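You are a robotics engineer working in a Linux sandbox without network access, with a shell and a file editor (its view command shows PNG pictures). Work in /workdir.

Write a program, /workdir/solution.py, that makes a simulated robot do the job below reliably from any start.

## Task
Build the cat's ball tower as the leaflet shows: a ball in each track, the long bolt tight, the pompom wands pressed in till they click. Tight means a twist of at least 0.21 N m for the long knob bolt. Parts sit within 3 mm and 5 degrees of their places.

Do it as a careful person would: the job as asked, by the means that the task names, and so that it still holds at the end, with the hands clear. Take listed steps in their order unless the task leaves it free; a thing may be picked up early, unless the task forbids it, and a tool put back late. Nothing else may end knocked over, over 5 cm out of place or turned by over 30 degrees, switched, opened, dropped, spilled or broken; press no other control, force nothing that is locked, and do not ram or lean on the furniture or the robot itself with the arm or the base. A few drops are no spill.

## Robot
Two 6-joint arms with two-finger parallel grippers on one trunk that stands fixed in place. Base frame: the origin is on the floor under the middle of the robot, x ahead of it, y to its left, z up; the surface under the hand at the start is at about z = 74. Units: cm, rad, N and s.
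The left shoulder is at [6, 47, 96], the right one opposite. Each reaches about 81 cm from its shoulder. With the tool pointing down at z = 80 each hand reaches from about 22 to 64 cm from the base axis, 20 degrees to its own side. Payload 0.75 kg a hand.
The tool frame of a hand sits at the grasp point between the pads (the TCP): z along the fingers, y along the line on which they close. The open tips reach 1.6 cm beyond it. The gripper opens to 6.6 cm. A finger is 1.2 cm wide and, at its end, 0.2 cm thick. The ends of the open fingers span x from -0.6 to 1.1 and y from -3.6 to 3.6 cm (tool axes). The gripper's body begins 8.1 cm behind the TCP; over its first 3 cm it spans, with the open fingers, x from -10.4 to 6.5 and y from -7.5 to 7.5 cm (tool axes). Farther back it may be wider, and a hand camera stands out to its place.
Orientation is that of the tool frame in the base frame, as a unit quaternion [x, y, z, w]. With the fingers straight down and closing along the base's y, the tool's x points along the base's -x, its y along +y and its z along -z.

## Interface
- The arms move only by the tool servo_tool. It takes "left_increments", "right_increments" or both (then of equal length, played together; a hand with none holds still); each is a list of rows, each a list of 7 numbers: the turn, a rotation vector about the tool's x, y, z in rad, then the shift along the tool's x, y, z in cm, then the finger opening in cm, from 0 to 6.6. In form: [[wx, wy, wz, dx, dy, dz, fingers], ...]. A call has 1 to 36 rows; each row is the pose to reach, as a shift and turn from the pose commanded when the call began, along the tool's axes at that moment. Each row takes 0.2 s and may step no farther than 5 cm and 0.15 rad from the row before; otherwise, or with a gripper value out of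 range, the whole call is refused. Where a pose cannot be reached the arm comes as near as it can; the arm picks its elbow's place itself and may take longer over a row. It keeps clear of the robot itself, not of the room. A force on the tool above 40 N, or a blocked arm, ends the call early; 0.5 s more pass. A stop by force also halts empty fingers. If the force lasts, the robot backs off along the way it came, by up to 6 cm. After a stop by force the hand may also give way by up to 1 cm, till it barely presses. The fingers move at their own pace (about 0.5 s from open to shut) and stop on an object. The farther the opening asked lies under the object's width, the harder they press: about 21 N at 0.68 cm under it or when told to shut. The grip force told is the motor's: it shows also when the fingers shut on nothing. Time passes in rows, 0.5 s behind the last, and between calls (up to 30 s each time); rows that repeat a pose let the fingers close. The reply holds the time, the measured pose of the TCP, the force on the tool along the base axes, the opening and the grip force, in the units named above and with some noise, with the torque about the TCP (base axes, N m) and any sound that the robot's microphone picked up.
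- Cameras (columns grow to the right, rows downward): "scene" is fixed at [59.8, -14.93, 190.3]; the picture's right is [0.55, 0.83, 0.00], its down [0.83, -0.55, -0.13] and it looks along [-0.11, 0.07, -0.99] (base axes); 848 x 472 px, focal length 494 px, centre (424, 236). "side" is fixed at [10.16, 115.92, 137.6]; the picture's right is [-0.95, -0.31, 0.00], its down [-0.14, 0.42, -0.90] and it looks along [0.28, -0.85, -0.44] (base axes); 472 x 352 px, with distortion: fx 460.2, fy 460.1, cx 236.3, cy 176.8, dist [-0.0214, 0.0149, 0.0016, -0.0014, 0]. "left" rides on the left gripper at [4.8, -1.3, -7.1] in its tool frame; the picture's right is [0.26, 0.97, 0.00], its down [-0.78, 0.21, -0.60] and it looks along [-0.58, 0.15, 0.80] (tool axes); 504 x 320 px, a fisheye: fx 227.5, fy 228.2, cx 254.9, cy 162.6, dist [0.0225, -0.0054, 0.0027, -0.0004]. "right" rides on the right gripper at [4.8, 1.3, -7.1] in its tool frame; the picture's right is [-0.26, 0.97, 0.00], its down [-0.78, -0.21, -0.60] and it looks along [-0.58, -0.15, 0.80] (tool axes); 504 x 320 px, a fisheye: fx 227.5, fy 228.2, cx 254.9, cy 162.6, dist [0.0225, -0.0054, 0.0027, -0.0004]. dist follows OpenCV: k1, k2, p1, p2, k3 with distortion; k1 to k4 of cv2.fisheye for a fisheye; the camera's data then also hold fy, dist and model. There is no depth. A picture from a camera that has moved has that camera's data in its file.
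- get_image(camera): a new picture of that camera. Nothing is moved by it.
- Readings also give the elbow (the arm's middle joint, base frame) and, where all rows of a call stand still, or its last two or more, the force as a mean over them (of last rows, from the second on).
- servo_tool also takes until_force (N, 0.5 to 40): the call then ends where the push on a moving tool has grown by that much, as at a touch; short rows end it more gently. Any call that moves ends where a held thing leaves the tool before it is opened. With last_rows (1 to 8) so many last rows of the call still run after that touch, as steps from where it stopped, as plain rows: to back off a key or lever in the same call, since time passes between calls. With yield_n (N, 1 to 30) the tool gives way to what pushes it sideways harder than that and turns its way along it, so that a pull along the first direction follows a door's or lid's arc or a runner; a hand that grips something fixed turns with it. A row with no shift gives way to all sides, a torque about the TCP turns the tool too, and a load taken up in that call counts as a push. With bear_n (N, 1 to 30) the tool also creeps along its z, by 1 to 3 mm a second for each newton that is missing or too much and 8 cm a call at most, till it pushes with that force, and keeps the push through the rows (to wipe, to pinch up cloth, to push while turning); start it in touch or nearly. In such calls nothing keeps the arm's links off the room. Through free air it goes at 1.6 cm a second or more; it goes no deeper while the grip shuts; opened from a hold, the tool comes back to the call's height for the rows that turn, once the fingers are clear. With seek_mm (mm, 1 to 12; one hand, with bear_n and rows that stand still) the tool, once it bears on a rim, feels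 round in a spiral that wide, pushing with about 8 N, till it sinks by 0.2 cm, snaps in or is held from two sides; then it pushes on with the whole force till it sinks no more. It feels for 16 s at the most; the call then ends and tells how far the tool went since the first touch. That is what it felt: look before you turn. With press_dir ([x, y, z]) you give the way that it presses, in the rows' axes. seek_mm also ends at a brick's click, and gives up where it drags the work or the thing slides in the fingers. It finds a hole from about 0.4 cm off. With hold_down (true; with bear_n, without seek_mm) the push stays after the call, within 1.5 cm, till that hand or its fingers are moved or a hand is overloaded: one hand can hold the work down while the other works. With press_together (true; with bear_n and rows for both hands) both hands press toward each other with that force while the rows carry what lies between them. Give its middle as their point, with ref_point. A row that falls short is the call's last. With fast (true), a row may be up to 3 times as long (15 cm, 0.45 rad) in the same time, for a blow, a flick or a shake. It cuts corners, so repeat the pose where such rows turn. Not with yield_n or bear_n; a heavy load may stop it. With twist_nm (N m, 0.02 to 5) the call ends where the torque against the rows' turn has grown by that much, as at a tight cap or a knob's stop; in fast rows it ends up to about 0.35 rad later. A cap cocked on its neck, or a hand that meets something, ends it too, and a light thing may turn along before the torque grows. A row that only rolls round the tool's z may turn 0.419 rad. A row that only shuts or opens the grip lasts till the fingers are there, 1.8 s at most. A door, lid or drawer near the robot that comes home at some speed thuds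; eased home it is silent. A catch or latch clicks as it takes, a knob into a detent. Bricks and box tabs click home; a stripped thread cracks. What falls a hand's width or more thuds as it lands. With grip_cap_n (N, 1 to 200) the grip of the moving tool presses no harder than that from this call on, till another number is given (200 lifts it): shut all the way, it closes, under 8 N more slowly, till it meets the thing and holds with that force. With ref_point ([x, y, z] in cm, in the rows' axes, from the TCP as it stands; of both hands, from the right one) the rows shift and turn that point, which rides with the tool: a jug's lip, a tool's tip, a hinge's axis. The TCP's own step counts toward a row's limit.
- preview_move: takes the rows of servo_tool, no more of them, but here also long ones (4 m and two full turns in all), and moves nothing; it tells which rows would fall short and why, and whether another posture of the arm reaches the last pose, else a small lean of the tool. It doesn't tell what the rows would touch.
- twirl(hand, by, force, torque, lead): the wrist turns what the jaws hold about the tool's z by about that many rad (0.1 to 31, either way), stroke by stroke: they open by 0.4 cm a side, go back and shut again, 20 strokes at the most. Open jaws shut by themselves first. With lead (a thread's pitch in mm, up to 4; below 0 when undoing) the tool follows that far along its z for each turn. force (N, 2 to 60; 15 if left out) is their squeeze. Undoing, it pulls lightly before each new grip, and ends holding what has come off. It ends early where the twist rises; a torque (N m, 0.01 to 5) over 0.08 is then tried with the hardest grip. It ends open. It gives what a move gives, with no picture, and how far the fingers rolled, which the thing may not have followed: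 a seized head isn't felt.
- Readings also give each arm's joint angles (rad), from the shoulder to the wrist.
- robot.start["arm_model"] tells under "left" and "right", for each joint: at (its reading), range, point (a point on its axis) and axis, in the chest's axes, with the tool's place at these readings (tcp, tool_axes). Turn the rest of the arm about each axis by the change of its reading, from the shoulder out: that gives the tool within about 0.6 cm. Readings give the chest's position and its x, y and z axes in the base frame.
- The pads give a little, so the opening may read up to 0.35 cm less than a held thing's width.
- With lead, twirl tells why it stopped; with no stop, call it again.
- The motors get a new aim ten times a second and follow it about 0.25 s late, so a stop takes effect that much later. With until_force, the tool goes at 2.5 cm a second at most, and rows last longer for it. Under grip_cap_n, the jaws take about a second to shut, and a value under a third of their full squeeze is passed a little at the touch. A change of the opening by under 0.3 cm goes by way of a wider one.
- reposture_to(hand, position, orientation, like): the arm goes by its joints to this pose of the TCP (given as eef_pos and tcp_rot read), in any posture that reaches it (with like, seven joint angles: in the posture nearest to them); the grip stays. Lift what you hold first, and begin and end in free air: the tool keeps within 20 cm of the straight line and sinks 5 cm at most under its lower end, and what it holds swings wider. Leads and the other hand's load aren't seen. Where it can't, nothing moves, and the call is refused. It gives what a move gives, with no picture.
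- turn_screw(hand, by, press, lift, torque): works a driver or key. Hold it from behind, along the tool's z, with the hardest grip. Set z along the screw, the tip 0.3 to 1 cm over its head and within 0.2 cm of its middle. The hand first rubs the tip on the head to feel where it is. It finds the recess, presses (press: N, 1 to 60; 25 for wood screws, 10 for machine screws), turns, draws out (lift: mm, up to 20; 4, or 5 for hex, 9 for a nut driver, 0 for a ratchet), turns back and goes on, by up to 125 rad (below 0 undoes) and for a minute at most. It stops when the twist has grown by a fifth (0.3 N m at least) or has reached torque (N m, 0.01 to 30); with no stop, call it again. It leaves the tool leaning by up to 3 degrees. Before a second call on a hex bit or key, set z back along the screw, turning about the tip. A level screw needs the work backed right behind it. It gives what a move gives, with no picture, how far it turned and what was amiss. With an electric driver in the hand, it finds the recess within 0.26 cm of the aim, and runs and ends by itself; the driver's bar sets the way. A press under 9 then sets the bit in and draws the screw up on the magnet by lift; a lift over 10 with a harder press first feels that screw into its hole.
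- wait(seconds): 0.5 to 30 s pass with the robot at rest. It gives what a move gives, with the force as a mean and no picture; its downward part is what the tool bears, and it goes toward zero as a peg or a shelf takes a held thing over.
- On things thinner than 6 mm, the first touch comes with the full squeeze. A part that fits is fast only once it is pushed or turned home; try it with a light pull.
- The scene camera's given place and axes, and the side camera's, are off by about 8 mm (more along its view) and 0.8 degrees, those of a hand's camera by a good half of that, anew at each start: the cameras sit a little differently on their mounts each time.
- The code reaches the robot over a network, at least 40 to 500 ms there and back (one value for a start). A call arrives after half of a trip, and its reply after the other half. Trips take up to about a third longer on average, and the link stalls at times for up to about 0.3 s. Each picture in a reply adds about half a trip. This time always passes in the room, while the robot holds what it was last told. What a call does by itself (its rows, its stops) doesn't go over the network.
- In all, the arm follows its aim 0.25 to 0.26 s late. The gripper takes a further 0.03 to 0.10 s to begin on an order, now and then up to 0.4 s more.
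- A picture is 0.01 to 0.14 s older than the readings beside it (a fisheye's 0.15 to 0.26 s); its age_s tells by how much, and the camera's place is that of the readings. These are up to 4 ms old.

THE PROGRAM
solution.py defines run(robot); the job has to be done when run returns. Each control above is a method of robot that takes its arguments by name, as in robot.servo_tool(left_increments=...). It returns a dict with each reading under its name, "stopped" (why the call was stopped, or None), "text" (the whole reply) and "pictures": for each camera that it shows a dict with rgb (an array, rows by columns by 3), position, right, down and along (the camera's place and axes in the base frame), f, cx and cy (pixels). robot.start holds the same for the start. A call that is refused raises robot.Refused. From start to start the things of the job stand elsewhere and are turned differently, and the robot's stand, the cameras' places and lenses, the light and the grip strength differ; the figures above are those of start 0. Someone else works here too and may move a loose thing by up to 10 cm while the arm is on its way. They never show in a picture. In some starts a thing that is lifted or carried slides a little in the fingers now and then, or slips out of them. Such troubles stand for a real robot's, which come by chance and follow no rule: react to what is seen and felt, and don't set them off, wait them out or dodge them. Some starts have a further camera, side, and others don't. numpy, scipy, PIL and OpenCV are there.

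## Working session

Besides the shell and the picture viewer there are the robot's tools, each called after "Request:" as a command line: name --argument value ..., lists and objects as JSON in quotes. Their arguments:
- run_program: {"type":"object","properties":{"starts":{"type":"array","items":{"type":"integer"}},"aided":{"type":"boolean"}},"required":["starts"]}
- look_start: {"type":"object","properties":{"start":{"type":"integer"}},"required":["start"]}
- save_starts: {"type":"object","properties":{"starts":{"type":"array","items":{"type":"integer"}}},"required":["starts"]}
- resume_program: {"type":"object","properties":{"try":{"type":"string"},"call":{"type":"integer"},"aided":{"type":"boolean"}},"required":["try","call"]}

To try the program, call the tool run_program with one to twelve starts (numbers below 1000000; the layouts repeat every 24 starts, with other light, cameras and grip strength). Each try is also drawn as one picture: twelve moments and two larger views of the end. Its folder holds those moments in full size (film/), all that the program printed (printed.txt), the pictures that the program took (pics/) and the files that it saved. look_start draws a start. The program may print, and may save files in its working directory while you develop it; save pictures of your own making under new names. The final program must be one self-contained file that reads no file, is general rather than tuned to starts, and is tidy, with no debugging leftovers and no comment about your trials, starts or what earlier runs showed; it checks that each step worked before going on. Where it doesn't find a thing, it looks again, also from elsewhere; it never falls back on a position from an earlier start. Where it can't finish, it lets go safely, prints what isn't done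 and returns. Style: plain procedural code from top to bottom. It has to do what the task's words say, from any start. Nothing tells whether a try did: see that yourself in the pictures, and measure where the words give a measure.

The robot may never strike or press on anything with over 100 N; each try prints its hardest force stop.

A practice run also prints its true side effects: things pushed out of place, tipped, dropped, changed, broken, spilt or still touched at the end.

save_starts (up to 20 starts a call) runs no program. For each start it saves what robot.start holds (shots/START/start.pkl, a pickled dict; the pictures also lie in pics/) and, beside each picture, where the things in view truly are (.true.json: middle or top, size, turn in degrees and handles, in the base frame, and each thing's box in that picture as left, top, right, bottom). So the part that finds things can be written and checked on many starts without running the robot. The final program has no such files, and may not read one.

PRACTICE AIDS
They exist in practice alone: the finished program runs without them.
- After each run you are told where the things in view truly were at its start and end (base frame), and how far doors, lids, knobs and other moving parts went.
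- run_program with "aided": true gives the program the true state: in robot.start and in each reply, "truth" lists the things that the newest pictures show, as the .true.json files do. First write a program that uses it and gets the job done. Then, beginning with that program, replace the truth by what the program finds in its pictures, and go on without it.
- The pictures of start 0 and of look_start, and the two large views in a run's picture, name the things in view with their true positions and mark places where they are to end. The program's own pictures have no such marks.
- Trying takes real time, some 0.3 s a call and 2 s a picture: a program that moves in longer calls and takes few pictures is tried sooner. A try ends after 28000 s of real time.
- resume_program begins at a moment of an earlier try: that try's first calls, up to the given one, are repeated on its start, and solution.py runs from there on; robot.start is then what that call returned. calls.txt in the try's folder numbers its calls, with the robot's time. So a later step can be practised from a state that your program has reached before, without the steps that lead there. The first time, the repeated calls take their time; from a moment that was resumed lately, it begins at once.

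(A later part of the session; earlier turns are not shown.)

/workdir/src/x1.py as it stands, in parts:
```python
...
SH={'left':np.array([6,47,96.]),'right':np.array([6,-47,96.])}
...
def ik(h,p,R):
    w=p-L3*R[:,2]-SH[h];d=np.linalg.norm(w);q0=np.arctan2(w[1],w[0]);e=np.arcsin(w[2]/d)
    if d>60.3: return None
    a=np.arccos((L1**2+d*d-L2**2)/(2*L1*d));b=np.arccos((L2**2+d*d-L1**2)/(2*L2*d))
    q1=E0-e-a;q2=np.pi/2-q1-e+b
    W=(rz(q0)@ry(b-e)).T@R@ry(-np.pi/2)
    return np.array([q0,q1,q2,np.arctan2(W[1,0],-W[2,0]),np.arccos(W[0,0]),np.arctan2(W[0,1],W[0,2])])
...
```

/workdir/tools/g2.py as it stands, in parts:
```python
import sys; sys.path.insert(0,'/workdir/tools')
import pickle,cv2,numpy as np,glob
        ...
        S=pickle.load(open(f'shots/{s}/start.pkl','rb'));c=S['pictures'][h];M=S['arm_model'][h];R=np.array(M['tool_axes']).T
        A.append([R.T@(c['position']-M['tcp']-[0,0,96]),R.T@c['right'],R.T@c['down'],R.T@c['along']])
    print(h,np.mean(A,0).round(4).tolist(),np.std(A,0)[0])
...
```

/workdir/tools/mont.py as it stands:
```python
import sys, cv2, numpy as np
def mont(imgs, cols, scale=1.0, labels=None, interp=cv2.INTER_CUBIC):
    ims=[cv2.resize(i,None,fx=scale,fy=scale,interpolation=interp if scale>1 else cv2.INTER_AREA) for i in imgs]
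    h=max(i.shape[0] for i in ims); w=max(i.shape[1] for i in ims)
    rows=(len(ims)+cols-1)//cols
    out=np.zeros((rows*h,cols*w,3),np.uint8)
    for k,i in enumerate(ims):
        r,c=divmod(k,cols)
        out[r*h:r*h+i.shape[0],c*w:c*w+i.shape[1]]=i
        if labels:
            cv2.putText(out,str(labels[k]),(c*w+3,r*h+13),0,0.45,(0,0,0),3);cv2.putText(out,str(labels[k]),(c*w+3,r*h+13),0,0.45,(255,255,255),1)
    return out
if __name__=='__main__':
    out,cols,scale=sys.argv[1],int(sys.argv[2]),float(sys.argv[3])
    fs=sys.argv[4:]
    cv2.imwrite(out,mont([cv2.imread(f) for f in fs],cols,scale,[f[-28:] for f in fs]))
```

```bash
cd /workdir; cat > src/a_head.py <<'E'
"""Builds the cat's ball tower.

Lengths are in cm, angles in rad unless named in degrees, and poses are 4 x 4 matrices in the base frame.
"""
import cv2
import numpy as np
from scipy import ndimage
from scipy.spatial.transform import Rotation

HANDS = ("left", "right")
UP = np.array([0.0, 0.0, 1.0])
DEG = np.pi / 180
TABLE = 74.0
BOARD = 74.9

# Every part is a stack of cylinders (radius, bottom, top) about its own z.
SHAPES = {
    "base": [(11.8, -2.8, 0.0)],
    "wide": [(10.0, -2.0, 0.0)],
    "narrow": [(8.6, -2.0, 0.0)],
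    "roof": [(7.0, -2.0, 0.0), (1.5, 0.0, 1.6)],
    "post": [(0.5, -2.4, -1.6), (0.8, -1.6, 1.6), (0.5, 1.6, 2.4)],
    "wand": [(0.7, 0.8, 3.6)],
}
HUB = {"base": 7.2, "wide": 5.4, "narrow": 4.0}
POST_RING = 2.4
WAND_RING = 5.0
BALL = 1.8


# ---------------------------------------------------------------- geometry

def unit(v):
    v = np.asarray(v, float)
    return v / np.maximum(np.linalg.norm(v, axis=-1, keepdims=True), 1e-12)


def length(v):
    return np.linalg.norm(v, axis=-1)


def wrap(angle, period=2 * np.pi):
    return (angle + period / 2) % period - period / 2


def bearing(v):
    return np.arctan2(v[1], v[0])


def level(angle):
    angle = np.asarray(angle, float)
    return np.stack([np.cos(angle), np.sin(angle), 0 * angle], -1)


def rot_x(a):
    c, s = np.cos(a), np.sin(a)
    return np.array([[1, 0, 0], [0, c, -s], [0, s, c]])


def rot_y(a):
    c, s = np.cos(a), np.sin(a)
    return np.array([[c, 0, s], [0, 1, 0], [-s, 0, c]])


def rot_z(a):
    c, s = np.cos(a), np.sin(a)
    return np.array([[c, -s, 0], [s, c, 0], [0, 0, 1]])


def rot(vector):
    return cv2.Rodrigues(np.array(vector, float))[0]


def rotvec(R):
    return Rotation.from_matrix(R[:3, :3]).as_rotvec()


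def swing(a, b):
    """The shortest turn that takes direction a to direction b."""
    axis = np.cross(a, b)
    return rot(unit(axis) * np.arctan2(length(axis), np.dot(a, b)))


def pose(position=(0, 0, 0), R=None):
    T = np.eye(4)
    T[:3, 3] = position
    if R is not None:
        T[:3, :3] = R
    return T


def inverse(T):
    return pose(-T[:3, :3].T @ T[:3, 3], T[:3, :3].T)


def apply(T, points):
    return np.asarray(points, float) @ T[:3, :3].T + T[:3, 3]


def shifted(T, shift):
    return pose(T[:3, 3] + shift, T[:3, :3])


def nudged(T, step):
    return pose(T[:3, 3] + step[:3], rot(step[3:]) @ T[:3, :3])


def step_to(A, B):
    return np.r_[B[:3, 3] - A[:3, 3], rotvec(B[:3, :3] @ A[:3, :3].T)]


E
cat > src/c_vision.py <<'E'
# ---------------------------------------------------------------- cameras

def project(cam, points):
    x, y, z = np.moveaxis((np.asarray(points, float) - cam["T"][:3, 3]) @ cam["T"][:3, :3], -1, 0)
    if cam["model"] == "fisheye":
        r = np.maximum(np.hypot(x, y), 1e-9)
        t = np.arctan2(r, z)
        k, s = cam["dist"], np.minimum(t * t, 3.0)
        scale = t * (1 + s * (k[0] + s * (k[1] + s * (k[2] + s * k[3])))) / r
        a, b = x * scale, y * scale
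    else:
        a, b = x / np.maximum(z, 1e-3), y / np.maximum(z, 1e-3)
        if cam["model"] == "radial":
            k1, k2, p1, p2, k3 = cam["dist"]
            s = a * a + b * b
            g = 1 + s * (k1 + s * (k2 + s * k3))
            a, b = a * g + 2 * p1 * a * b + p2 * (s + 2 * a * a), b * g + p1 * (s + 2 * b * b) + 2 * p2 * a * b
    K = cam["K"]
    return np.stack([K[0, 0] * a + K[0, 2], K[1, 1] * b + K[1, 2]], -1)


def ray(cam, pixel):
    undistort = cv2.fisheye.undistortPoints if cam["model"] == "fisheye" else cv2.undistortPoints
    a, b = undistort(np.array([[pixel]], float), cam["K"], cam["dist"])[0, 0]
    return cam["T"][:3, :3] @ unit([a, b, 1.0])


def at_height(cam, pixel, z):
    eye, way = cam["T"][:3, 3], ray(cam, pixel)
    return eye + way * (z - eye[2]) / min(way[2], -1e-3)


def camera(picture):
    axes = np.array([picture["right"], picture["down"], picture["along"]], float).T
    K = np.array([[picture["f"], 0, picture["cx"]], [0, picture.get("fy", picture["f"]), picture["cy"]], [0, 0, 1]], float)
    rgb = np.asarray(picture["rgb"]).astype(np.float32)
    return {"T": pose(picture["position"], Rotation.from_matrix(axes).as_matrix()), "K": K,
            "dist": np.array(picture.get("dist", np.zeros(5)), float), "model": picture.get("model"),
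            "rgb": cv2.GaussianBlur(rgb, (0, 0), 0.6), "free": np.ones(rgb.shape[:2], np.float32), "cues": {}}


def sample(image, pixels):
    pixels = np.asarray(pixels, np.float32)
    flat = pixels.reshape(-1, pixels.shape[-2], 2)
    values = cv2.remap(image, flat[..., 0], flat[..., 1], cv2.INTER_LINEAR)
    return values.reshape(pixels.shape[:-1] + image.shape[2:])


def cue(cam, name):
    """A picture that is higher on one kind of surface than beside it, by about 1 or more."""
    if name not in cam["cues"]:
        r, g, b = np.moveaxis(cam["rgb"], -1, 0)
        total = r + g + b + 25
        if name == "teal":
            value = np.clip((g - r) / total, -0.1, 0.2) / 0.12
        elif name == "orange":
            value = (r - b - 1.5 * np.maximum(r + b - 2.3 * g, 0)) / total / 0.07
        elif name == "yellow":
            value = (2 * g - b - r) / total / 0.1
        elif name == "red":
            value = (r - g) / total / 0.15
        elif name == "pink":
            value = (b - g + 0.4 * (r - g)) / total / 0.08
        elif name == "white":
            value = np.minimum(np.minimum(r, g), b) / (total + 40) / 0.07
        elif name == "dark":
            value = -np.log(cam["rgb"].max(2) + 40) / 0.45
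        else:
            value = np.log(total) / 0.15
        cam["cues"][name] = value.astype(np.float32)
    return cam["cues"][name]


# ---------------------------------------------------------------- outlines
# An outline is a list of edges (points, tangents, outward directions, cue, farthest search in cm).

COLOURS = {"base": "teal", "wide": "orange", "narrow": "yellow", "roof": "teal"}


def circle(centre, radius, count, cue_name, reach):
    out = level(np.arange(count) * 2 * np.pi / count)
    return np.asarray(centre) + radius * out, np.cross(UP, out), out, cue_name, reach


def sphere_edge(centre, radius, eye, cue_name):
    distance = length(eye - centre)
    toward = (eye - centre) / distance
    out = level(np.arange(32) * np.pi / 16) @ swing(UP, toward).T
    sine = min(radius / distance, 0.99)
    return centre + radius * (sine * toward + np.sqrt(1 - sine ** 2) * out), np.cross(toward, out), out, cue_name, radius


def pierces(eye, points, cylinder, before=np.inf):
    """Which sight lines through the points meet the cylinder, up to so many times the point's distance."""
    radius, bottom, top = cylinder
    way = points - eye
    a = np.maximum((way[:, :2] ** 2).sum(1), 1e-12)
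    b = way[:, :2] @ eye[:2]
    square = b * b - a * (eye[:2] @ eye[:2] - radius ** 2)
    root = np.sqrt(np.maximum(square, 0))
    rise = np.where(np.abs(way[:, 2]) < 1e-9, 1e-9, way[:, 2])
    ends = np.sort([(bottom - eye[2]) / rise, (top - eye[2]) / rise], 0)
    enter = np.maximum(np.maximum((-b - root) / a, ends[0]), 0)
    return (square > 0) & (enter < np.minimum(np.minimum((-b + root) / a, ends[1]), before))


def only(edge, keep):
    return edge[0][keep], edge[1][keep], edge[2][keep], edge[3], edge[4]


def cylinder_edge(cylinder, others, eye, cue_name):
    radius, bottom, top = cylinder
    count = 96 if radius > 3 else 28
    out = level(np.arange(count) * 2 * np.pi / count)
    side_seen = out @ eye > radius
    points, tangents, outward = [], [], []
    for z, sign in ((top, 1), (bottom, -1)):
        rim = out[side_seen != (sign * (eye[2] - z) > 0)]
        points.append(radius * rim + z * UP)
        tangents.append(np.cross(UP, rim))
        outward.append(rim + sign * UP)
    if length(eye[:2]) > radius:
        count = int(min(24, max(2, (top - bottom) / (0.6 if radius > 3 else 0.2))))
        heights = bottom + (top - bottom) * (np.arange(count)[:, None] + 0.5) / count
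        for sign in (-1, 1):
            limb = level(bearing(eye) + sign * np.arccos(radius / length(eye[:2])))
            points.append(radius * limb + heights * UP)
            tangents.append(np.tile(UP, (count, 1)))
            outward.append(np.tile(limb, (count, 1)))
    edge = np.vstack(points), np.vstack(tangents), np.vstack(outward), cue_name, min(radius, 1.5)
    for other in others:
        if other is not cylinder:
            edge = only(edge, ~pierces(eye, edge[0], other))
    return edge


def solid_edges(shape, eye, cue_name):
    return [cylinder_edge(cylinder, shape, eye, cue_name) for cylinder in shape]


def hole_places(kind):
    return level(np.arange(3) * 2 * np.pi / 3) * (-WAND_RING if kind == "roof" else POST_RING)


def outline(kind, eye, holes=()):
    """The edges that a part shows to an eye, both in the part's own frame."""
    if kind == "ball":
        return [sphere_edge(np.zeros(3), BALL, eye, "red")]
    if kind == "post":
        return solid_edges(SHAPES[kind], eye, "white")
    edges = solid_edges(SHAPES[kind], eye, COLOURS[kind])[:1]
    if kind == "roof":
        radius, _, top = SHAPES[kind][1]
        edges += [circle(top * UP, radius, 28, "bright", 0.5), circle(top * UP, 0.38, 10, "dark", 0.4)]
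    else:
        edges += [circle(0 * UP, HUB[kind], 64, "bright", 0.8), circle(0 * UP, 0.38, 10, "dark", 0.4)]
    return edges + [circle(hole_places(kind)[i], 0.51, 12, "dark", 0.5) for i in holes]


def in_picture(cam, T, edge):
    """An edge's pixels, its outward normals there and the pixels per cm."""
    pixels = project(cam, apply(T, edge[0]))
    along = unit(project(cam, apply(T, edge[0] + 0.01 * edge[1])) - pixels)
    sight = edge[0] - apply(inverse(T), cam["T"][:3, 3])
    across = unit(np.cross(edge[1], sight))
    across *= np.sign((across * edge[2]).sum(1))[:, None]
    normals = np.stack([along[:, 1], -along[:, 0]], 1)
    scale = ((project(cam, apply(T, edge[0] + 0.01 * across)) - pixels) * normals).sum(1) / 0.01
    return pixels, normals * np.sign(scale)[:, None], np.abs(scale)


def edges_for(cam, T, model):
    return [edge for edge in model(apply(inverse(T), cam["T"][:3, 3])) if len(edge[0])]


def match(cam, T, model, shifts, width):
    """How well the outline sits on the picture, from -1 to 1, for each of these shifts of the part."""
    total, seen, count = 0.0, 0.0, 0
    for edge in edges_for(cam, T, model):
        if len(shifts) > 200:
            edge = only(edge, slice(None, None, 2))
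        _, normals, scale = in_picture(cam, T, edge)
        offset = normals * np.clip(scale * min(width, 0.6 * edge[4]), 1.3, 7)[:, None]
        pixels = project(cam, apply(T, edge[0]) + shifts[:, None])
        image = cue(cam, edge[3])
        free = (sample(cam["free"], pixels + offset) > 0.99) & (sample(cam["free"], pixels - offset) > 0.99)
        total = total + (free * np.clip(sample(image, pixels - offset) - sample(image, pixels + offset), -1, 1)).sum(1)
        seen = seen + free.sum(1)
        count += len(normals)
    return total / (seen + 0.1 * count + 1e-9)


def grid(span, step, heights=(0.0,)):
    line = np.arange(-round(span / step), round(span / step) + 1) * step
    return np.stack(np.meshgrid(line, line, heights), -1).reshape(-1, 3)


def search(cam, T, model, span, step, heights=(0.0,)):
    shifts = grid(span, step, heights)
    return shifted(T, shifts[match(cam, T, model, shifts, step).argmax()])


def find_edges(cam, T, model, reach):
    """For each outline point in view: the point, the pixel where its edge is, the normal and the edge's clearness."""
    found = []
    steps = np.arange(-reach, reach + 0.01, 0.25)
    for edge in edges_for(cam, T, model):
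        pixels, normals, scale = in_picture(cam, T, edge)
        line = pixels[:, None] + normals[:, None] * steps[:, None]
        inner, outer = line - 1.4 * normals[:, None], line + 1.4 * normals[:, None]
        image = cue(cam, edge[3])
        free = (sample(cam["free"], inner) > 0.99) & (sample(cam["free"], outer) > 0.99)
        allowed = free & (np.abs(steps) <= np.maximum(scale * edge[4], 1.5)[:, None])
        drop = (sample(image, inner) - sample(image, outer)) * allowed
        best = (drop * (1 - 0.35 * (steps / reach) ** 2)).argmax(1)
        rows = np.arange(len(best))
        hit = line[rows, best]
        profile = sample(cam["rgb"], hit[:, None] + normals[:, None] * np.linspace(-2.2, 2.2, 12)[:, None])
        change = profile[:, 0] - profile[:, -1]
        inside = ((profile - profile[:, -1:]) * change[:, None]).sum(2) / ((change ** 2).sum(1)[:, None] + 1e-6)
        hit = hit + normals * (np.clip(inside, 0, 1).sum(1) * 0.4 - 2.4)[:, None]
        keep = free[:, len(steps) // 2]
        found.append([part[keep] for part in (edge[0], hit, normals, np.clip(drop[rows, best] * 2 - 0.3, 0, 1))])
    return [np.concatenate(part) for part in zip(*found)]


def fit(cam, T, model, spread, prior=None, reaches=(8, 5, 3, 2)):
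    """Pulls a part's pose onto its edges. Gives the pose, the share of edges met and the information matrix."""
    prior = T if prior is None else prior
    stiffness = np.diag(1 / np.asarray(spread, float) ** 2) if np.ndim(spread) == 1 else spread
    quality, information = 0.0, np.zeros((6, 6))
    for reach in reaches:
        points, hits, normals, clearness = find_edges(cam, T, model, reach)
        if len(points) < 8:
            return T, 0.0, np.zeros((6, 6))
        for softness in (2.0, 1.3, 1.0, 1.0):
            world = apply(T, points)
            pixels = project(cam, world)
            miss = ((pixels - hits) * normals).sum(1)
            slope = ((project(cam, world + 0.01 * np.eye(3)[:, None]) - pixels) * normals).sum(2).T / 0.01
            jacobian = np.hstack([slope, np.cross(world - T[:3, 3], slope)])
            weight = clearness / (1 + (miss / (0.3 * reach * softness)) ** 2) ** 2
            information = jacobian.T @ (weight[:, None] * jacobian) / (0.5 * reach) ** 2
            pull = jacobian.T @ (weight * miss) / (0.5 * reach) ** 2 + stiffness @ step_to(prior, T)
            T = nudged(T, -np.linalg.solve(information + stiffness, pull))
        quality = float((clearness * (np.abs(miss) < 1.2)).sum() / (len(miss) + 3))
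    return T, quality, information


def turn_to_holes(cam, T, kind):
    """Turns a disc's pose about its axis, by 60 degrees at most, onto the holes in the picture."""
    angles = np.arange(-60, 60, 2) * DEG
    patch = np.vstack([0 * UP, 0.3 * level(np.arange(6) * np.pi / 3)])
    places = (hole_places(kind)[:, None] + patch).reshape(-1, 3)
    pixels = project(cam, apply(T, np.array([places @ rot_z(a).T for a in angles])))
    dark, free = sample(cue(cam, "dark"), pixels), sample(cam["free"], pixels) > 0.99
    if not free.any():
        return T, 0.0
    score = ((dark - np.median(dark[free])) * free).mean(1)
    return T @ pose(R=rot_z(angles[score.argmax()])), float(score.max())


def fit_disc(cam, T, kind, span):
    """A bare disc's pose from a rough guess."""
    def rings(eye):
        return outline(kind, eye)

    spread = [3, 3, 1.5, 5 * DEG, 5 * DEG, 1]
    rough = search(cam, T, rings, span, 0.5, (-1.0, 0.0, 1.0))
    T, _, _ = fit(cam, rough, rings, spread, reaches=(10, 6, 4, 3))
    T, darkness = turn_to_holes(cam, T, kind)
    T, quality, information = fit(cam, T, lambda eye: outline(kind, eye, range(3)), spread, reaches=(4, 2, 2))
    return T, quality * (darkness > 0.25), information


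# ---------------------------------------------------------------- the fingers in the hand's camera

def nominal_mount(hand):
    side = 1 if hand == "right" else -1
    axes = np.array([[-0.2559 * side, 0.9667, 0], [-0.7756, -0.2053 * side, -0.5969], [-0.577, -0.1528 * side, 0.8023]])
    return pose([4.83, 1.29 * side, -7.07], Rotation.from_matrix(axes.T).as_matrix())


def finger_edges(gap):
    corners = [((-2.16, 0.55, -3.76), (-0.25, 0.02, 1.6), (-1, -1, 0), 16),
               ((-0.25, 0.02, 1.6), (0.75, 0.02, 1.6), (0, -1, 1), 6),
               ((0.75, 0.2, 1.6), (1.64, 2.05, -2.76), (1, 1, 0), 12)]
    edges = []
    for side in (-1, 1):
        for start, end, outward, count in corners:
            mirror, way = np.array([1, side, 1]), np.subtract(end, start)
            points = start + way * np.linspace(0, 1, count + 2)[1:-1, None] + [0, gap / 2, 0]
            edges.append((points * mirror, np.tile(unit(way) * mirror, (count, 1)),
                          np.tile(outward * mirror, (count, 1)), "dark", 0.5))
    return edges


def find_mount(picture, hand, gap):
    """Where the camera really sits on the hand, from where it sees the fingers."""
    cam = camera(picture)
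    cam["T"] = nominal_mount(hand)
    edges = finger_edges(gap)
    T = search(cam, np.eye(4), lambda eye: edges, 1.5, 0.15, np.arange(-1.5, 1.81, 0.15))
    T, quality, _ = fit(cam, T, lambda eye: edges, [1, 1, 1] + [0.3 * DEG] * 3)
    return inverse(T) @ cam["T"], quality


def cover(cam, points, margin=2):
    """Marks as hidden what lies behind the convex hull of these points."""
    hull = cv2.convexHull(np.round(np.clip(project(cam, points), -3000, 3000)).astype(np.int32))
    cv2.fillConvexPoly(cam["free"], hull, 0.0)
    if margin:
        cv2.polylines(cam["free"], [hull], True, 0.0, 2 * margin)


def cover_fingers(cam, tool, gap):
    # Cross-sections of a finger: z, least x, greatest x, inner y, outer y.
    sections = np.array([(1.6, -0.25, 0.75, 0.0, 0.2), (-0.5, -1.0, 1.2, 0.2, 1.1), (-2.8, -1.83, 1.66, 0.43, 2.1),
                         (-3.7, -2.15, 1.9, 0.5, 2.4), (-4.6, -2.5, 2.7, 0.55, 2.6), (-5.6, -2.8, 3.05, 0.6, 2.7),
                         (-6.4, -2.8, 3.0, 0.6, 2.8), (-8.0, -2.8, 2.7, 0.6, 3.2)])
    for side in (-1, 1):
        rings = [[(x, side * (gap / 2 + y), z) for x in np.linspace(x0, x1, 4) for y in np.linspace(y0, y1, 3)]
                 for z, x0, x1, y0, y1 in sections]
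        for near, far in zip(rings, rings[1:]):
            cover(cam, apply(tool, near + far), 1)
    rows, columns = np.indices(cam["free"].shape)
    cam["free"][np.hypot(columns - cam["K"][0, 2], rows - cam["K"][1, 2]) > 1.085 * cam["K"][0, 0]] = 0


E
cat > tools/dev.py <<'E'
import sys; sys.path.insert(0,'/workdir/tools')
import pickle,glob,os,json,time
for f in sorted(glob.glob('/workdir/src/[a-w]_*.py')): exec(compile(open(f).read(),f,'exec'))
from mont import mont
np.set_printoptions(precision=2,suppress=True,linewidth=200)
def draw(cam,items,s=1.0,mask=True,text=None):
    im=np.clip(cam['rgb'][...,::-1],0,255).astype(np.uint8).copy()
    if mask:
        e=cv2.morphologyEx((cam['free']>.5).astype(np.uint8),cv2.MORPH_GRADIENT,np.ones((2,2),np.uint8))>0; im[e]=(255,80,0)
    im=cv2.resize(im,None,fx=s,fy=s,interpolation=cv2.INTER_CUBIC)
    for T,model in items:
        for e in edges_for(cam,T,model):
            for u in project(cam,apply(T,e[0])):
                if np.abs(u).max()<3000: cv2.circle(im,tuple(np.round((u+.5)*s-.5).astype(int)),int(s>1.9),(255,0,255) if e[3] in('white','teal','bright') else (0,255,0),-1)
    if text: cv2.putText(im,text,(3,im.shape[0]-6),0,.45,(255,255,255),1)
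    return im
E
cat > tools/g4.py <<'E'
from dev import *
out={};ims=[]
for s in(0,6,10):
    L=pickle.load(open(f'runs/004_start{s}/log.pkl','rb'));S=L[0][2]
    tr={t['name'].split()[0]:t for t in S['truth']};tr['base']=tr['ball']
    mount={}
    for h in HANDS:
        t=time.time();mount[h],q=find_mount(S['pictures'][h],h,S[h+'_finger_gap']);print(s,h,step_to(nominal_mount(h),mount[h])*[1,1,1,57,57,57],round(q,2),round(time.time()-t,2))
    k=0
    for n,a,r,c in L:
        if n=='servo': last=r
        if n!='pic':continue
        h=a;kind='wide' if h=='left' else('base' if k//2<9 else 'narrow');k+=1
        cam=camera(r['pictures'][h]);tool=cam['T']@inverse(nominal_mount(h));tool[:3,3]=last[h+'_eef_pos']
        cam['T']=tool@mount[h];cover_fingers(cam,tool,6.6)
        t=tr[kind];T0=pose([*t['centre'][:2],t['foot_top_z'][1]],rot_z((t['yaw']+90)*DEG))
        T,q,I=fit_disc(cam,T0,kind,3.5)
        true=T0@inverse(T)@tool
        out.setdefault((s,h),[]).append((tool,true,T,T0,I,q,pose(*c[h]),kind))
        if k%7==0: ims.append(draw(cam,[(T,lambda e:outline(kind,e,range(3)))]))
pickle.dump(out,open('v/cal.pkl','wb'))
for k in[(0,'right'),(10,'left')]:
    print(k)
    for tool,true,T,T0,I,q,c,kind in out[k]: print(step_to(tool,true)*[1,1,1,57,57,57],round(q,2),np.sqrt(np.diag(np.linalg.inv(I)))[[2,3,4,5]]*[1,57,57,57])
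cv2.imwrite('v/a.png',mont(ims,4))
E
python3 tools/g4.py
```

```text
0 left [-0.15  0.65  0.27 -0.05  0.12 -0.11] 0.9 0.06
0 right [-0.77 -0.01 -0.09 -0.21 -0.03  0.14] 0.89 0.05
6 left [ 0.47 -0.42 -0.84 -0.15 -0.06  0.14] 0.94 0.06
6 right [-0.27 -0.18 -0.17 -0.19  0.12  0.21] 0.95 0.05
10 left [-0.09 -0.05 -0.79 -0.04 -0.05  0.05] 0.95 0.06
10 right [ 0.54  0.34 -0.34 -0.01 -0.09 -0.22] 0.95 0.06
(0, 'right')
[-0.44 -0.31 -0.15 -0.59 -0.15 -0.1 ] 0.96 [0.04 0.41 0.3  0.82]
[-0.   -0.24  0.12 -0.77  1.45  0.35] 0.89 [0.03 0.24 0.36 0.83]
[-0.15 -0.4  -0.1  -0.84  0.2   0.22] 0.92 [0.04 0.31 0.25 0.97]
[-0.26 -0.59 -0.07  0.21  0.26  0.64] 0.88 [0.03 0.34 0.24 0.66]
[-0.13 -0.35 -0.16 -0.86  0.26 -0.15] 0.94 [0.03 0.31 0.23 0.75]
[-0.16 -0.55 -0.13 -0.57  0.2   0.56] 0.94 [0.04 0.31 0.25 0.97]
[ 0.06 -0.28  0.07 -0.69  1.66  0.4 ] 0.92 [0.03 0.22 0.31 0.85]
[ 0.05 -0.24  0.06 -0.72  1.66  0.34] 0.87 [0.03 0.24 0.36 0.8 ]
[ 0.03 -0.27  0.1  -0.95  1.4   0.99] 0.91 [0.04 0.34 0.45 0.76]
[ 0.18 -0.2   0.1   0.43  2.2   1.95] 0.98 [0.05 0.46 0.43 0.92]
[ 0.23  0.05  0.08 -0.03  2.24  0.86] 0.98 [0.04 0.47 0.52 0.77]
[ 0.1  -0.07  0.09  0.64  1.55  1.67] 0.98 [0.04 0.46 0.46 0.78]
[0.2  0.04 0.1  0.28 2.26 0.27] 0.99 [0.05 0.45 0.41 0.78]
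[0.05 0.04 0.13 0.35 1.58 0.52] 0.98 [0.04 0.52 0.49 0.72]
(10, 'left')
[-0.51  0.05  0.02  1.63 -2.32 -0.27] 0.82 [0.04 0.5  0.33 0.65]
[-0.46  0.75 -0.22 -0.89 -1.59 -0.71] 0.81 [0.06 0.45 0.49 0.89]
[-0.3  -0.33  0.01  2.75 -1.54  0.19] 0.83 [0.05 0.57 0.38 0.82]
[-0.5   0.51 -0.17 -0.12 -2.09 -0.99] 0.8 [0.05 0.55 0.38 0.8 ]
[-0.07 -0.1   0.02  1.89 -1.63  0.13] 0.8 [0.03 0.36 0.27 0.74]
[-0.36  0.47 -0.26 -0.53 -1.   -0.51] 0.81 [0.04 0.32 0.38 0.82]
[-0.02 -0.3   0.04  2.34 -1.38  0.56] 0.83 [0.03 0.35 0.27 0.85]
[ 0.02  0.17  0.04  1.18  0.34 -0.51] 0.79 [0.03 0.38 0.35 0.52]
[-0.17  0.25 -0.16 -0.06 -1.07 -1.16] 0.85 [0.03 0.28 0.26 0.62]
[-0.3   0.    0.74  1.25 -0.05 -0.68] 0.58 [0.03 0.33 0.28 0.71]
[-0.61 -0.4  -0.06  3.1  -2.16  0.28] 0.83 [0.05 0.6  0.44 0.76]
[-0.15 -0.11 -0.12  0.7   0.58 -1.5 ] 0.82 [0.04 0.29 0.39 0.9 ]
[-0.14  0.17 -0.17  0.63 -1.3  -0.95] 0.85 [0.03 0.36 0.23 0.75]
[-0.8  -0.04 -0.05  1.75 -2.48  0.16] 0.79 [0.06 0.73 0.41 0.84]
```

View /workdir/v/a.png

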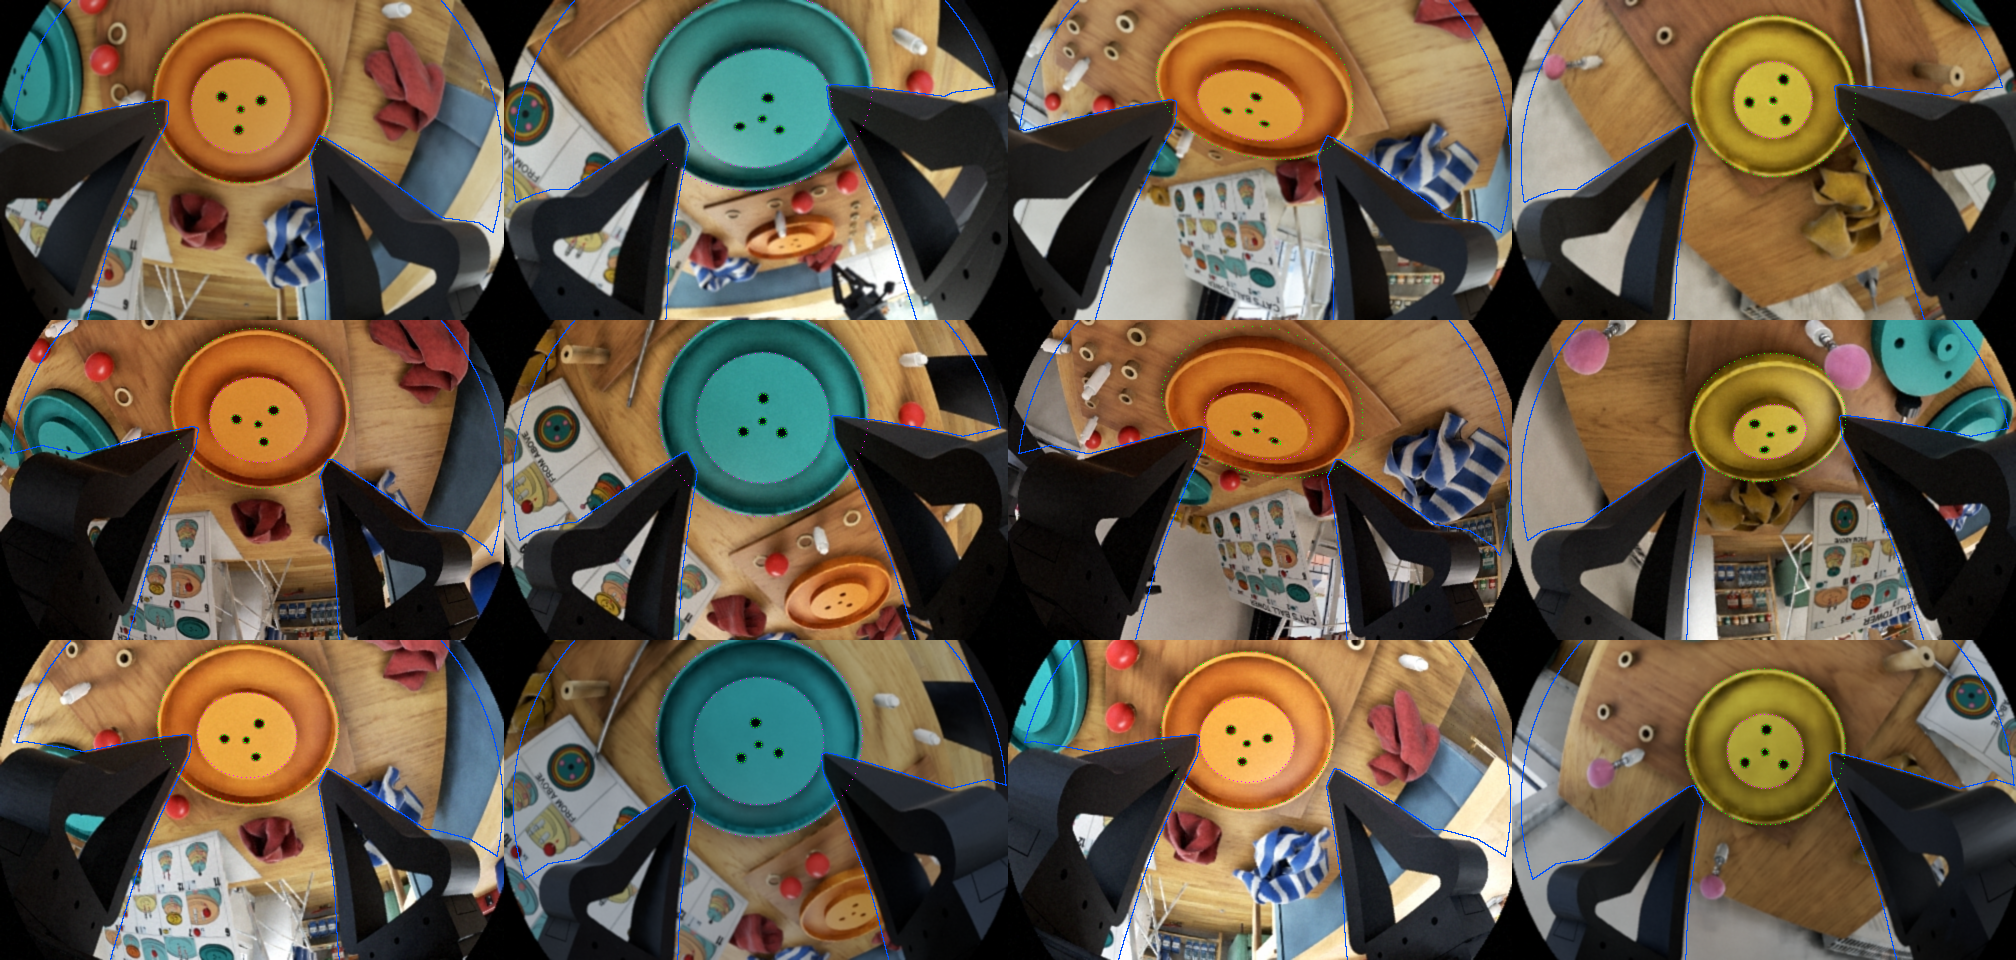

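```bash
cd /workdir; cat > tools/g5.py <<'E'
from dev import *
sys.path.insert(0,'src');import x1
out=pickle.load(open('v/cal.pkl','rb'))
W=np.full((6*130,6*300,3),255,np.uint8)
for i,((s,h),V) in enumerate(out.items()):
    for tool,true,T,T0,I,q,c,kind in V:
        if q<.7: continue
        a=x1.ik(h,tool[:3,3],tool[:3,:3]);b=x1.ik(h,true[:3,3],true[:3,:3])
        com=apply(tool,[-.5,0,-11])
        A=rot_z(a[0]);B=A@rot_y(a[1]+a[2]-np.pi/2);w=apply(tool,[0,0,-20])
        tau=lambda ax:np.cross(com-w,-UP)@ax
        xs=[a[0]*3,(a[1]-.5)*6,(a[2]-1)*6,tau(B[:,0]),tau((B@rot_x(a[3]))[:,1]),tau(tool[:3,2])*1+a[5]*3]
        for j in range(6):
            cv2.circle(W,(int(j*300+150+xs[j]*25),int(i*130+65-(b-a)[j]/DEG*15)),3,(200,0,0),-1)
    W[i*130]=0;W[i*130+65,::4]=0
W[:,::300]=0;W[::4,150::300]=0
cv2.imwrite('v/a.png',W)
E
python3 tools/g5.py
```

```text
Traceback (most recent call last):
  File "/workdir/tools/g5.py", line 14, in <module>
    cv2.circle(W,(int(j*300+150+xs[j]*25),int(i*130+65-(b-a)[j]/DEG*15)),3,(200,0,0),-1)
                                                        ~^~
TypeError: unsupported operand type(s) for -: 'NoneType' and 'float'
```

View /workdir/v/a.png

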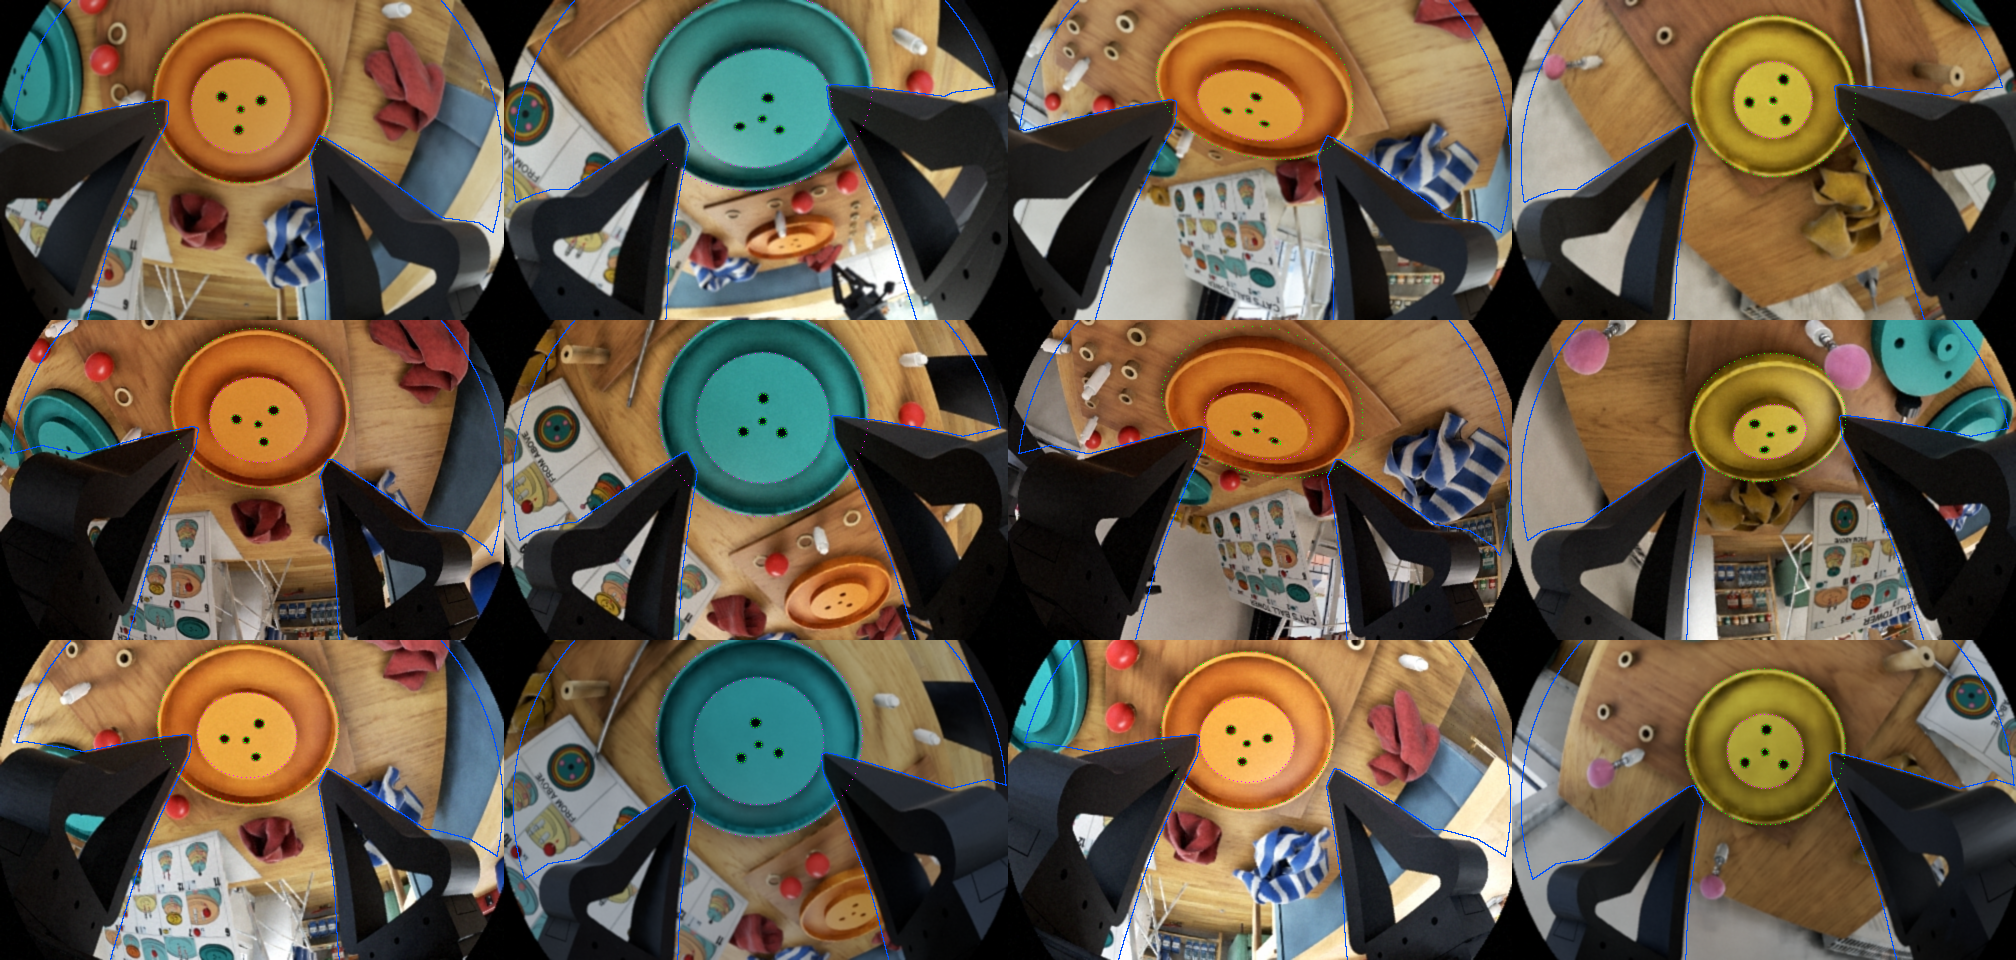

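```bash
cd /workdir; cat > tools/g5.py <<'E'
from dev import *
sys.path.insert(0,'src');import x1
out=pickle.load(open('v/cal.pkl','rb'))
def feats(h,tool,t0,cx):
    a=x1.ik(h,tool[:3,3],tool[:3,:3]);S=x1.SH[h];p=tool[:3,3]
    A=rot_z(a[0]);B=A@rot_y(a[1]+a[2]-np.pi/2);w=apply(tool,[0,0,-20]);e=w-30*B[:,0]
    ax=[UP,A[:,1],A[:,1],B[:,0],(B@rot_x(a[3]))[:,1],tool[:3,2]];pt=[S,S,e,w,w,w]
    J=np.array([np.r_[np.cross(x,p-c),x] for x,c in zip(ax,pt)]).T*DEG
    com=apply(tool,[cx,0,-11])
    ms=[((S+e)/2,.8,1),((e+w)/2,.8,2),(com,.9,5)]
    tau=np.array([sum(np.cross(c-pt[j],-UP)@ax[j]*m*.0981 for c,m,k in ms if j<=k) for j in range(6)])
    Tl=np.zeros((6,6));Tl[:3,:3]=tool[:3,:3];Tl[3:,3:]=tool[:3,:3]*DEG
    return J,tau,Tl
for name,t0,cx in[('off',0,0),('lin',0,0),('both',.3,0),('both',.1,0),('both',.03,0),('both',.1,-.7),('both',.1,.5)]:
    print(name,t0,cx);tot=[]
    for (s,h),V in out.items():
        A=[];b=[];A0=[];b0=[]
        for tool,true,T,T0,I,q,c,kind in V:
            if q<.75: continue
            J,tau,Tl=feats(h,tool,t0,cx)
            F=[J,Tl];sg=[1]*6+[.1,.1,.2,.5,.5,.5]
            if name!='off':F+=[(J*tau)[:,1:5]];sg+=[.3,.5,3,3]
            if name=='both':F+=[(J*np.tanh(tau/t0))[:,3:]];sg+=[1,1,1]
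            F=np.hstack(F);w=1/np.array([.05,.05,.04,.2*DEG,.2*DEG,.5*DEG])
            A.append(F*w[:,None]);b.append(step_to(tool,true)*w)
        A=np.vstack(A);b=np.concatenate(b)
        x=np.linalg.solve(A.T@A+np.diag(1/np.array(sg)**2.),A.T@b)
        r=((A@x-b).reshape(-1,6)/w).std(0)*[1,1,1,57,57,57];tot.append(r)
        if (name,t0,cx) in[('both',.1,0),('lin',0,0)]:print('  ',s,h[0],x[:6],x[6:12],x[12:])
    print('  rms',np.mean(tot,0))
E
python3 tools/g5.py
```

```text
off 0 0
  rms [0.14 0.15 0.08 0.45 0.57 0.39]
lin 0 0
   0 l [ 0.99  0.74 -2.64 -2.08  2.21 -0.47] [ 0.37 -0.03  0.28 -0.32 -1.17 -0.12] [-0.06  0.41  1.24  2.56]
   0 r [-0.05  2.27 -3.02  0.02  1.17 -0.4 ] [ 0.07 -0.14 -0.74 -0.4   0.03 -0.1 ] [-0.1   0.49 -2.58  1.22]
   6 l [ 0.09  0.37 -2.66 -1.64  0.93 -0.82] [ 0.39  0.18 -0.22  0.29 -1.55 -0.21] [0.08 0.18 1.54 3.19]
   6 r [ 0.09 -0.24 -1.3   0.24  0.85 -2.13] [ 0.06 -0.08  0.12 -0.39  0.24 -0.53] [ 0.03  0.23  1.33 -0.39]
   10 l [-0.37  0.52 -3.5   1.19  1.52 -0.19] [ 0.45 -0.14  0.25 -0.57 -1.47 -0.05] [-0.01  0.57  0.31  2.51]
   10 r [-0.51 -0.17  0.69  1.68  0.18 -0.84] [-0.01 -0.08 -0.13 -0.74 -0.29 -0.21] [ 0.02 -0.18 -0.58 -0.25]
  rms [0.14 0.15 0.07 0.47 0.55 0.38]
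both 0.3 0
  rms [0.14 0.15 0.07 0.47 0.55 0.38]
both 0.1 0
   0 l [ 0.99  0.72 -2.85 -2.07  2.2  -0.49] [ 0.39 -0.02  0.3  -0.34 -1.13 -0.12] [-0.06  0.46  2.26  1.09 -0.23  0.34 -0.  ]
   0 r [-0.05  2.26 -2.98  0.04  1.16 -0.4 ] [ 0.07 -0.14 -0.73 -0.4   0.03 -0.1 ] [-0.1   0.47 -3.84 -1.97  0.2   0.44 -0.  ]
   6 l [ 0.08  0.34 -2.5  -1.62  0.88 -0.84] [ 0.37  0.18 -0.2   0.32 -1.68 -0.21] [0.09 0.1  0.35 0.73 0.36 0.76 0.  ]
   6 r [ 0.09 -0.24 -1.39  0.23  0.9  -2.12] [ 0.05 -0.08  0.12 -0.39  0.2  -0.53] [ 0.03  0.25  3.54 -0.66 -0.34  0.04  0.  ]
   10 l [-0.38  0.5  -3.43  1.18  1.39 -0.18] [ 0.45 -0.13  0.26 -0.58 -1.51 -0.05] [-0.    0.53 -0.2   0.01  0.15  0.71  0.  ]
   10 r [-0.51 -0.19  0.62  1.68  0.19 -0.85] [-0.   -0.09 -0.12 -0.74 -0.28 -0.21] [ 0.02 -0.16 -0.96 -1.    0.06  0.12 -0.  ]
  rms [0.14 0.14 0.07 0.47 0.55 0.39]
both 0.03 0
  rms [0.14 0.14 0.07 0.47 0.55 0.39]
both 0.1 -0.7
  rms [0.13 0.14 0.07 0.47 0.55 0.39]
both 0.1 0.5
  rms [0.14 0.14 0.07 0.47 0.54 0.39]
```

```bash
cd /workdir; python3 - <<'E'
s=open('tools/g5.py').read()
s=s.replace("[('off',0,0),('lin',0,0),('both',.3,0),('both',.1,0),('both',.03,0),('both',.1,-.7),('both',.1,.5)]","[('off',0,0),('lin',0,0)]")
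s=s.replace("for tool,true,T,T0,I,q,c,kind in V:","for (tool,true,T,T0,I,q,c,kind),prev in zip(V[1:],V):")
s=s.replace("F=np.hstack(F);","dq=x1.ik(h,tool[:3,3],tool[:3,:3])-x1.ik(h,prev[0][:3,3],prev[0][:3,:3]);F+=[J*np.clip(dq/.03,-1,1)];sg+=[.6]*6;F=np.hstack(F);")
s=s.replace("if (name,t0,cx) in[('both',.1,0),('lin',0,0)]:","")
open('tools/g5.py','w').write(s)
E
python3 tools/g5.py
```

```text
off 0 0
   0 l [ 1.    0.11 -0.97 -2.05  2.03 -0.55] [ 0.37 -0.03  0.33 -0.31 -0.92 -0.14] [ 0.07 -0.11 -0.15 -0.02 -0.24 -0.46]
   0 r [-0.1   1.34 -1.36  0.12  1.57 -0.51] [-0.02 -0.12 -0.61 -0.4  -0.06 -0.13] [-0.02  0.08  0.15  0.1   0.06  0.01]
   6 l [ 0.21  0.49 -1.   -1.93  0.7  -0.75] [ 0.17  0.09 -0.16 -0.04 -1.25 -0.19] [ 0.28  0.03 -0.01  0.15 -0.06  0.4 ]
   6 r [ 0.05  0.14 -0.49  0.31  0.8  -2.2 ] [ 0.07 -0.09  0.05 -0.32  0.28 -0.55] [-0.02  0.11  0.16 -0.03  0.19 -0.07]
   10 l [-0.33  0.39 -1.23  1.05  1.57 -0.14] [ 0.46 -0.12  0.25 -0.76 -1.25 -0.04] [ 0.05 -0.05 -0.1   0.17 -0.11 -0.03]
   10 r [-0.56  0.01 -0.18  1.72  0.4  -0.88] [ 0.03 -0.07 -0.03 -0.73 -0.25 -0.22] [-0.08  0.07  0.09 -0.08  0.05 -0.07]
  rms [0.13 0.15 0.07 0.46 0.52 0.44]
lin 0 0
   0 l [ 1.01  0.09 -2.9  -2.07  2.26 -0.56] [ 0.34 -0.05  0.47 -0.26 -1.09 -0.14] [-0.01  0.52  2.68  1.28  0.09 -0.1  -0.12  0.16 -0.27 -0.63]
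   0 r [-0.08  2.56 -2.44  0.03  1.05 -0.45] [ 0.08 -0.13 -0.82 -0.41  0.18 -0.11] [-0.13  0.33 -3.29  1.64 -0.04  0.05  0.05 -0.08  0.11  0.05]
   6 l [ 0.2  -0.11 -1.29 -1.93  0.73 -0.73] [ 0.16  0.09 -0.05 -0.03 -1.34 -0.18] [0.06 0.04 0.6  2.27 0.28 0.01 0.01 0.12 0.   0.36]
   6 r [ 0.05 -0.3  -2.03  0.27  1.01 -2.17] [ 0.06 -0.07  0.19 -0.38  0.27 -0.54] [ 0.04  0.39  1.72 -0.68 -0.02  0.1   0.19  0.02  0.08 -0.13]
   10 l [-0.33  0.04 -3.14  1.09  1.7  -0.14] [ 0.44 -0.13  0.29 -0.73 -1.41 -0.04] [ 0.04  0.48  1.41  0.52  0.04 -0.07 -0.11  0.18 -0.17 -0.14]
   10 r [-0.56 -0.56  0.03  1.72  0.29 -0.87] [ 0.04 -0.07 -0.09 -0.73 -0.25 -0.22] [ 0.09 -0.04 -0.79 -0.04 -0.09  0.01  0.1  -0.1   0.08 -0.06]
  rms [0.13 0.14 0.06 0.48 0.5  0.44]
```

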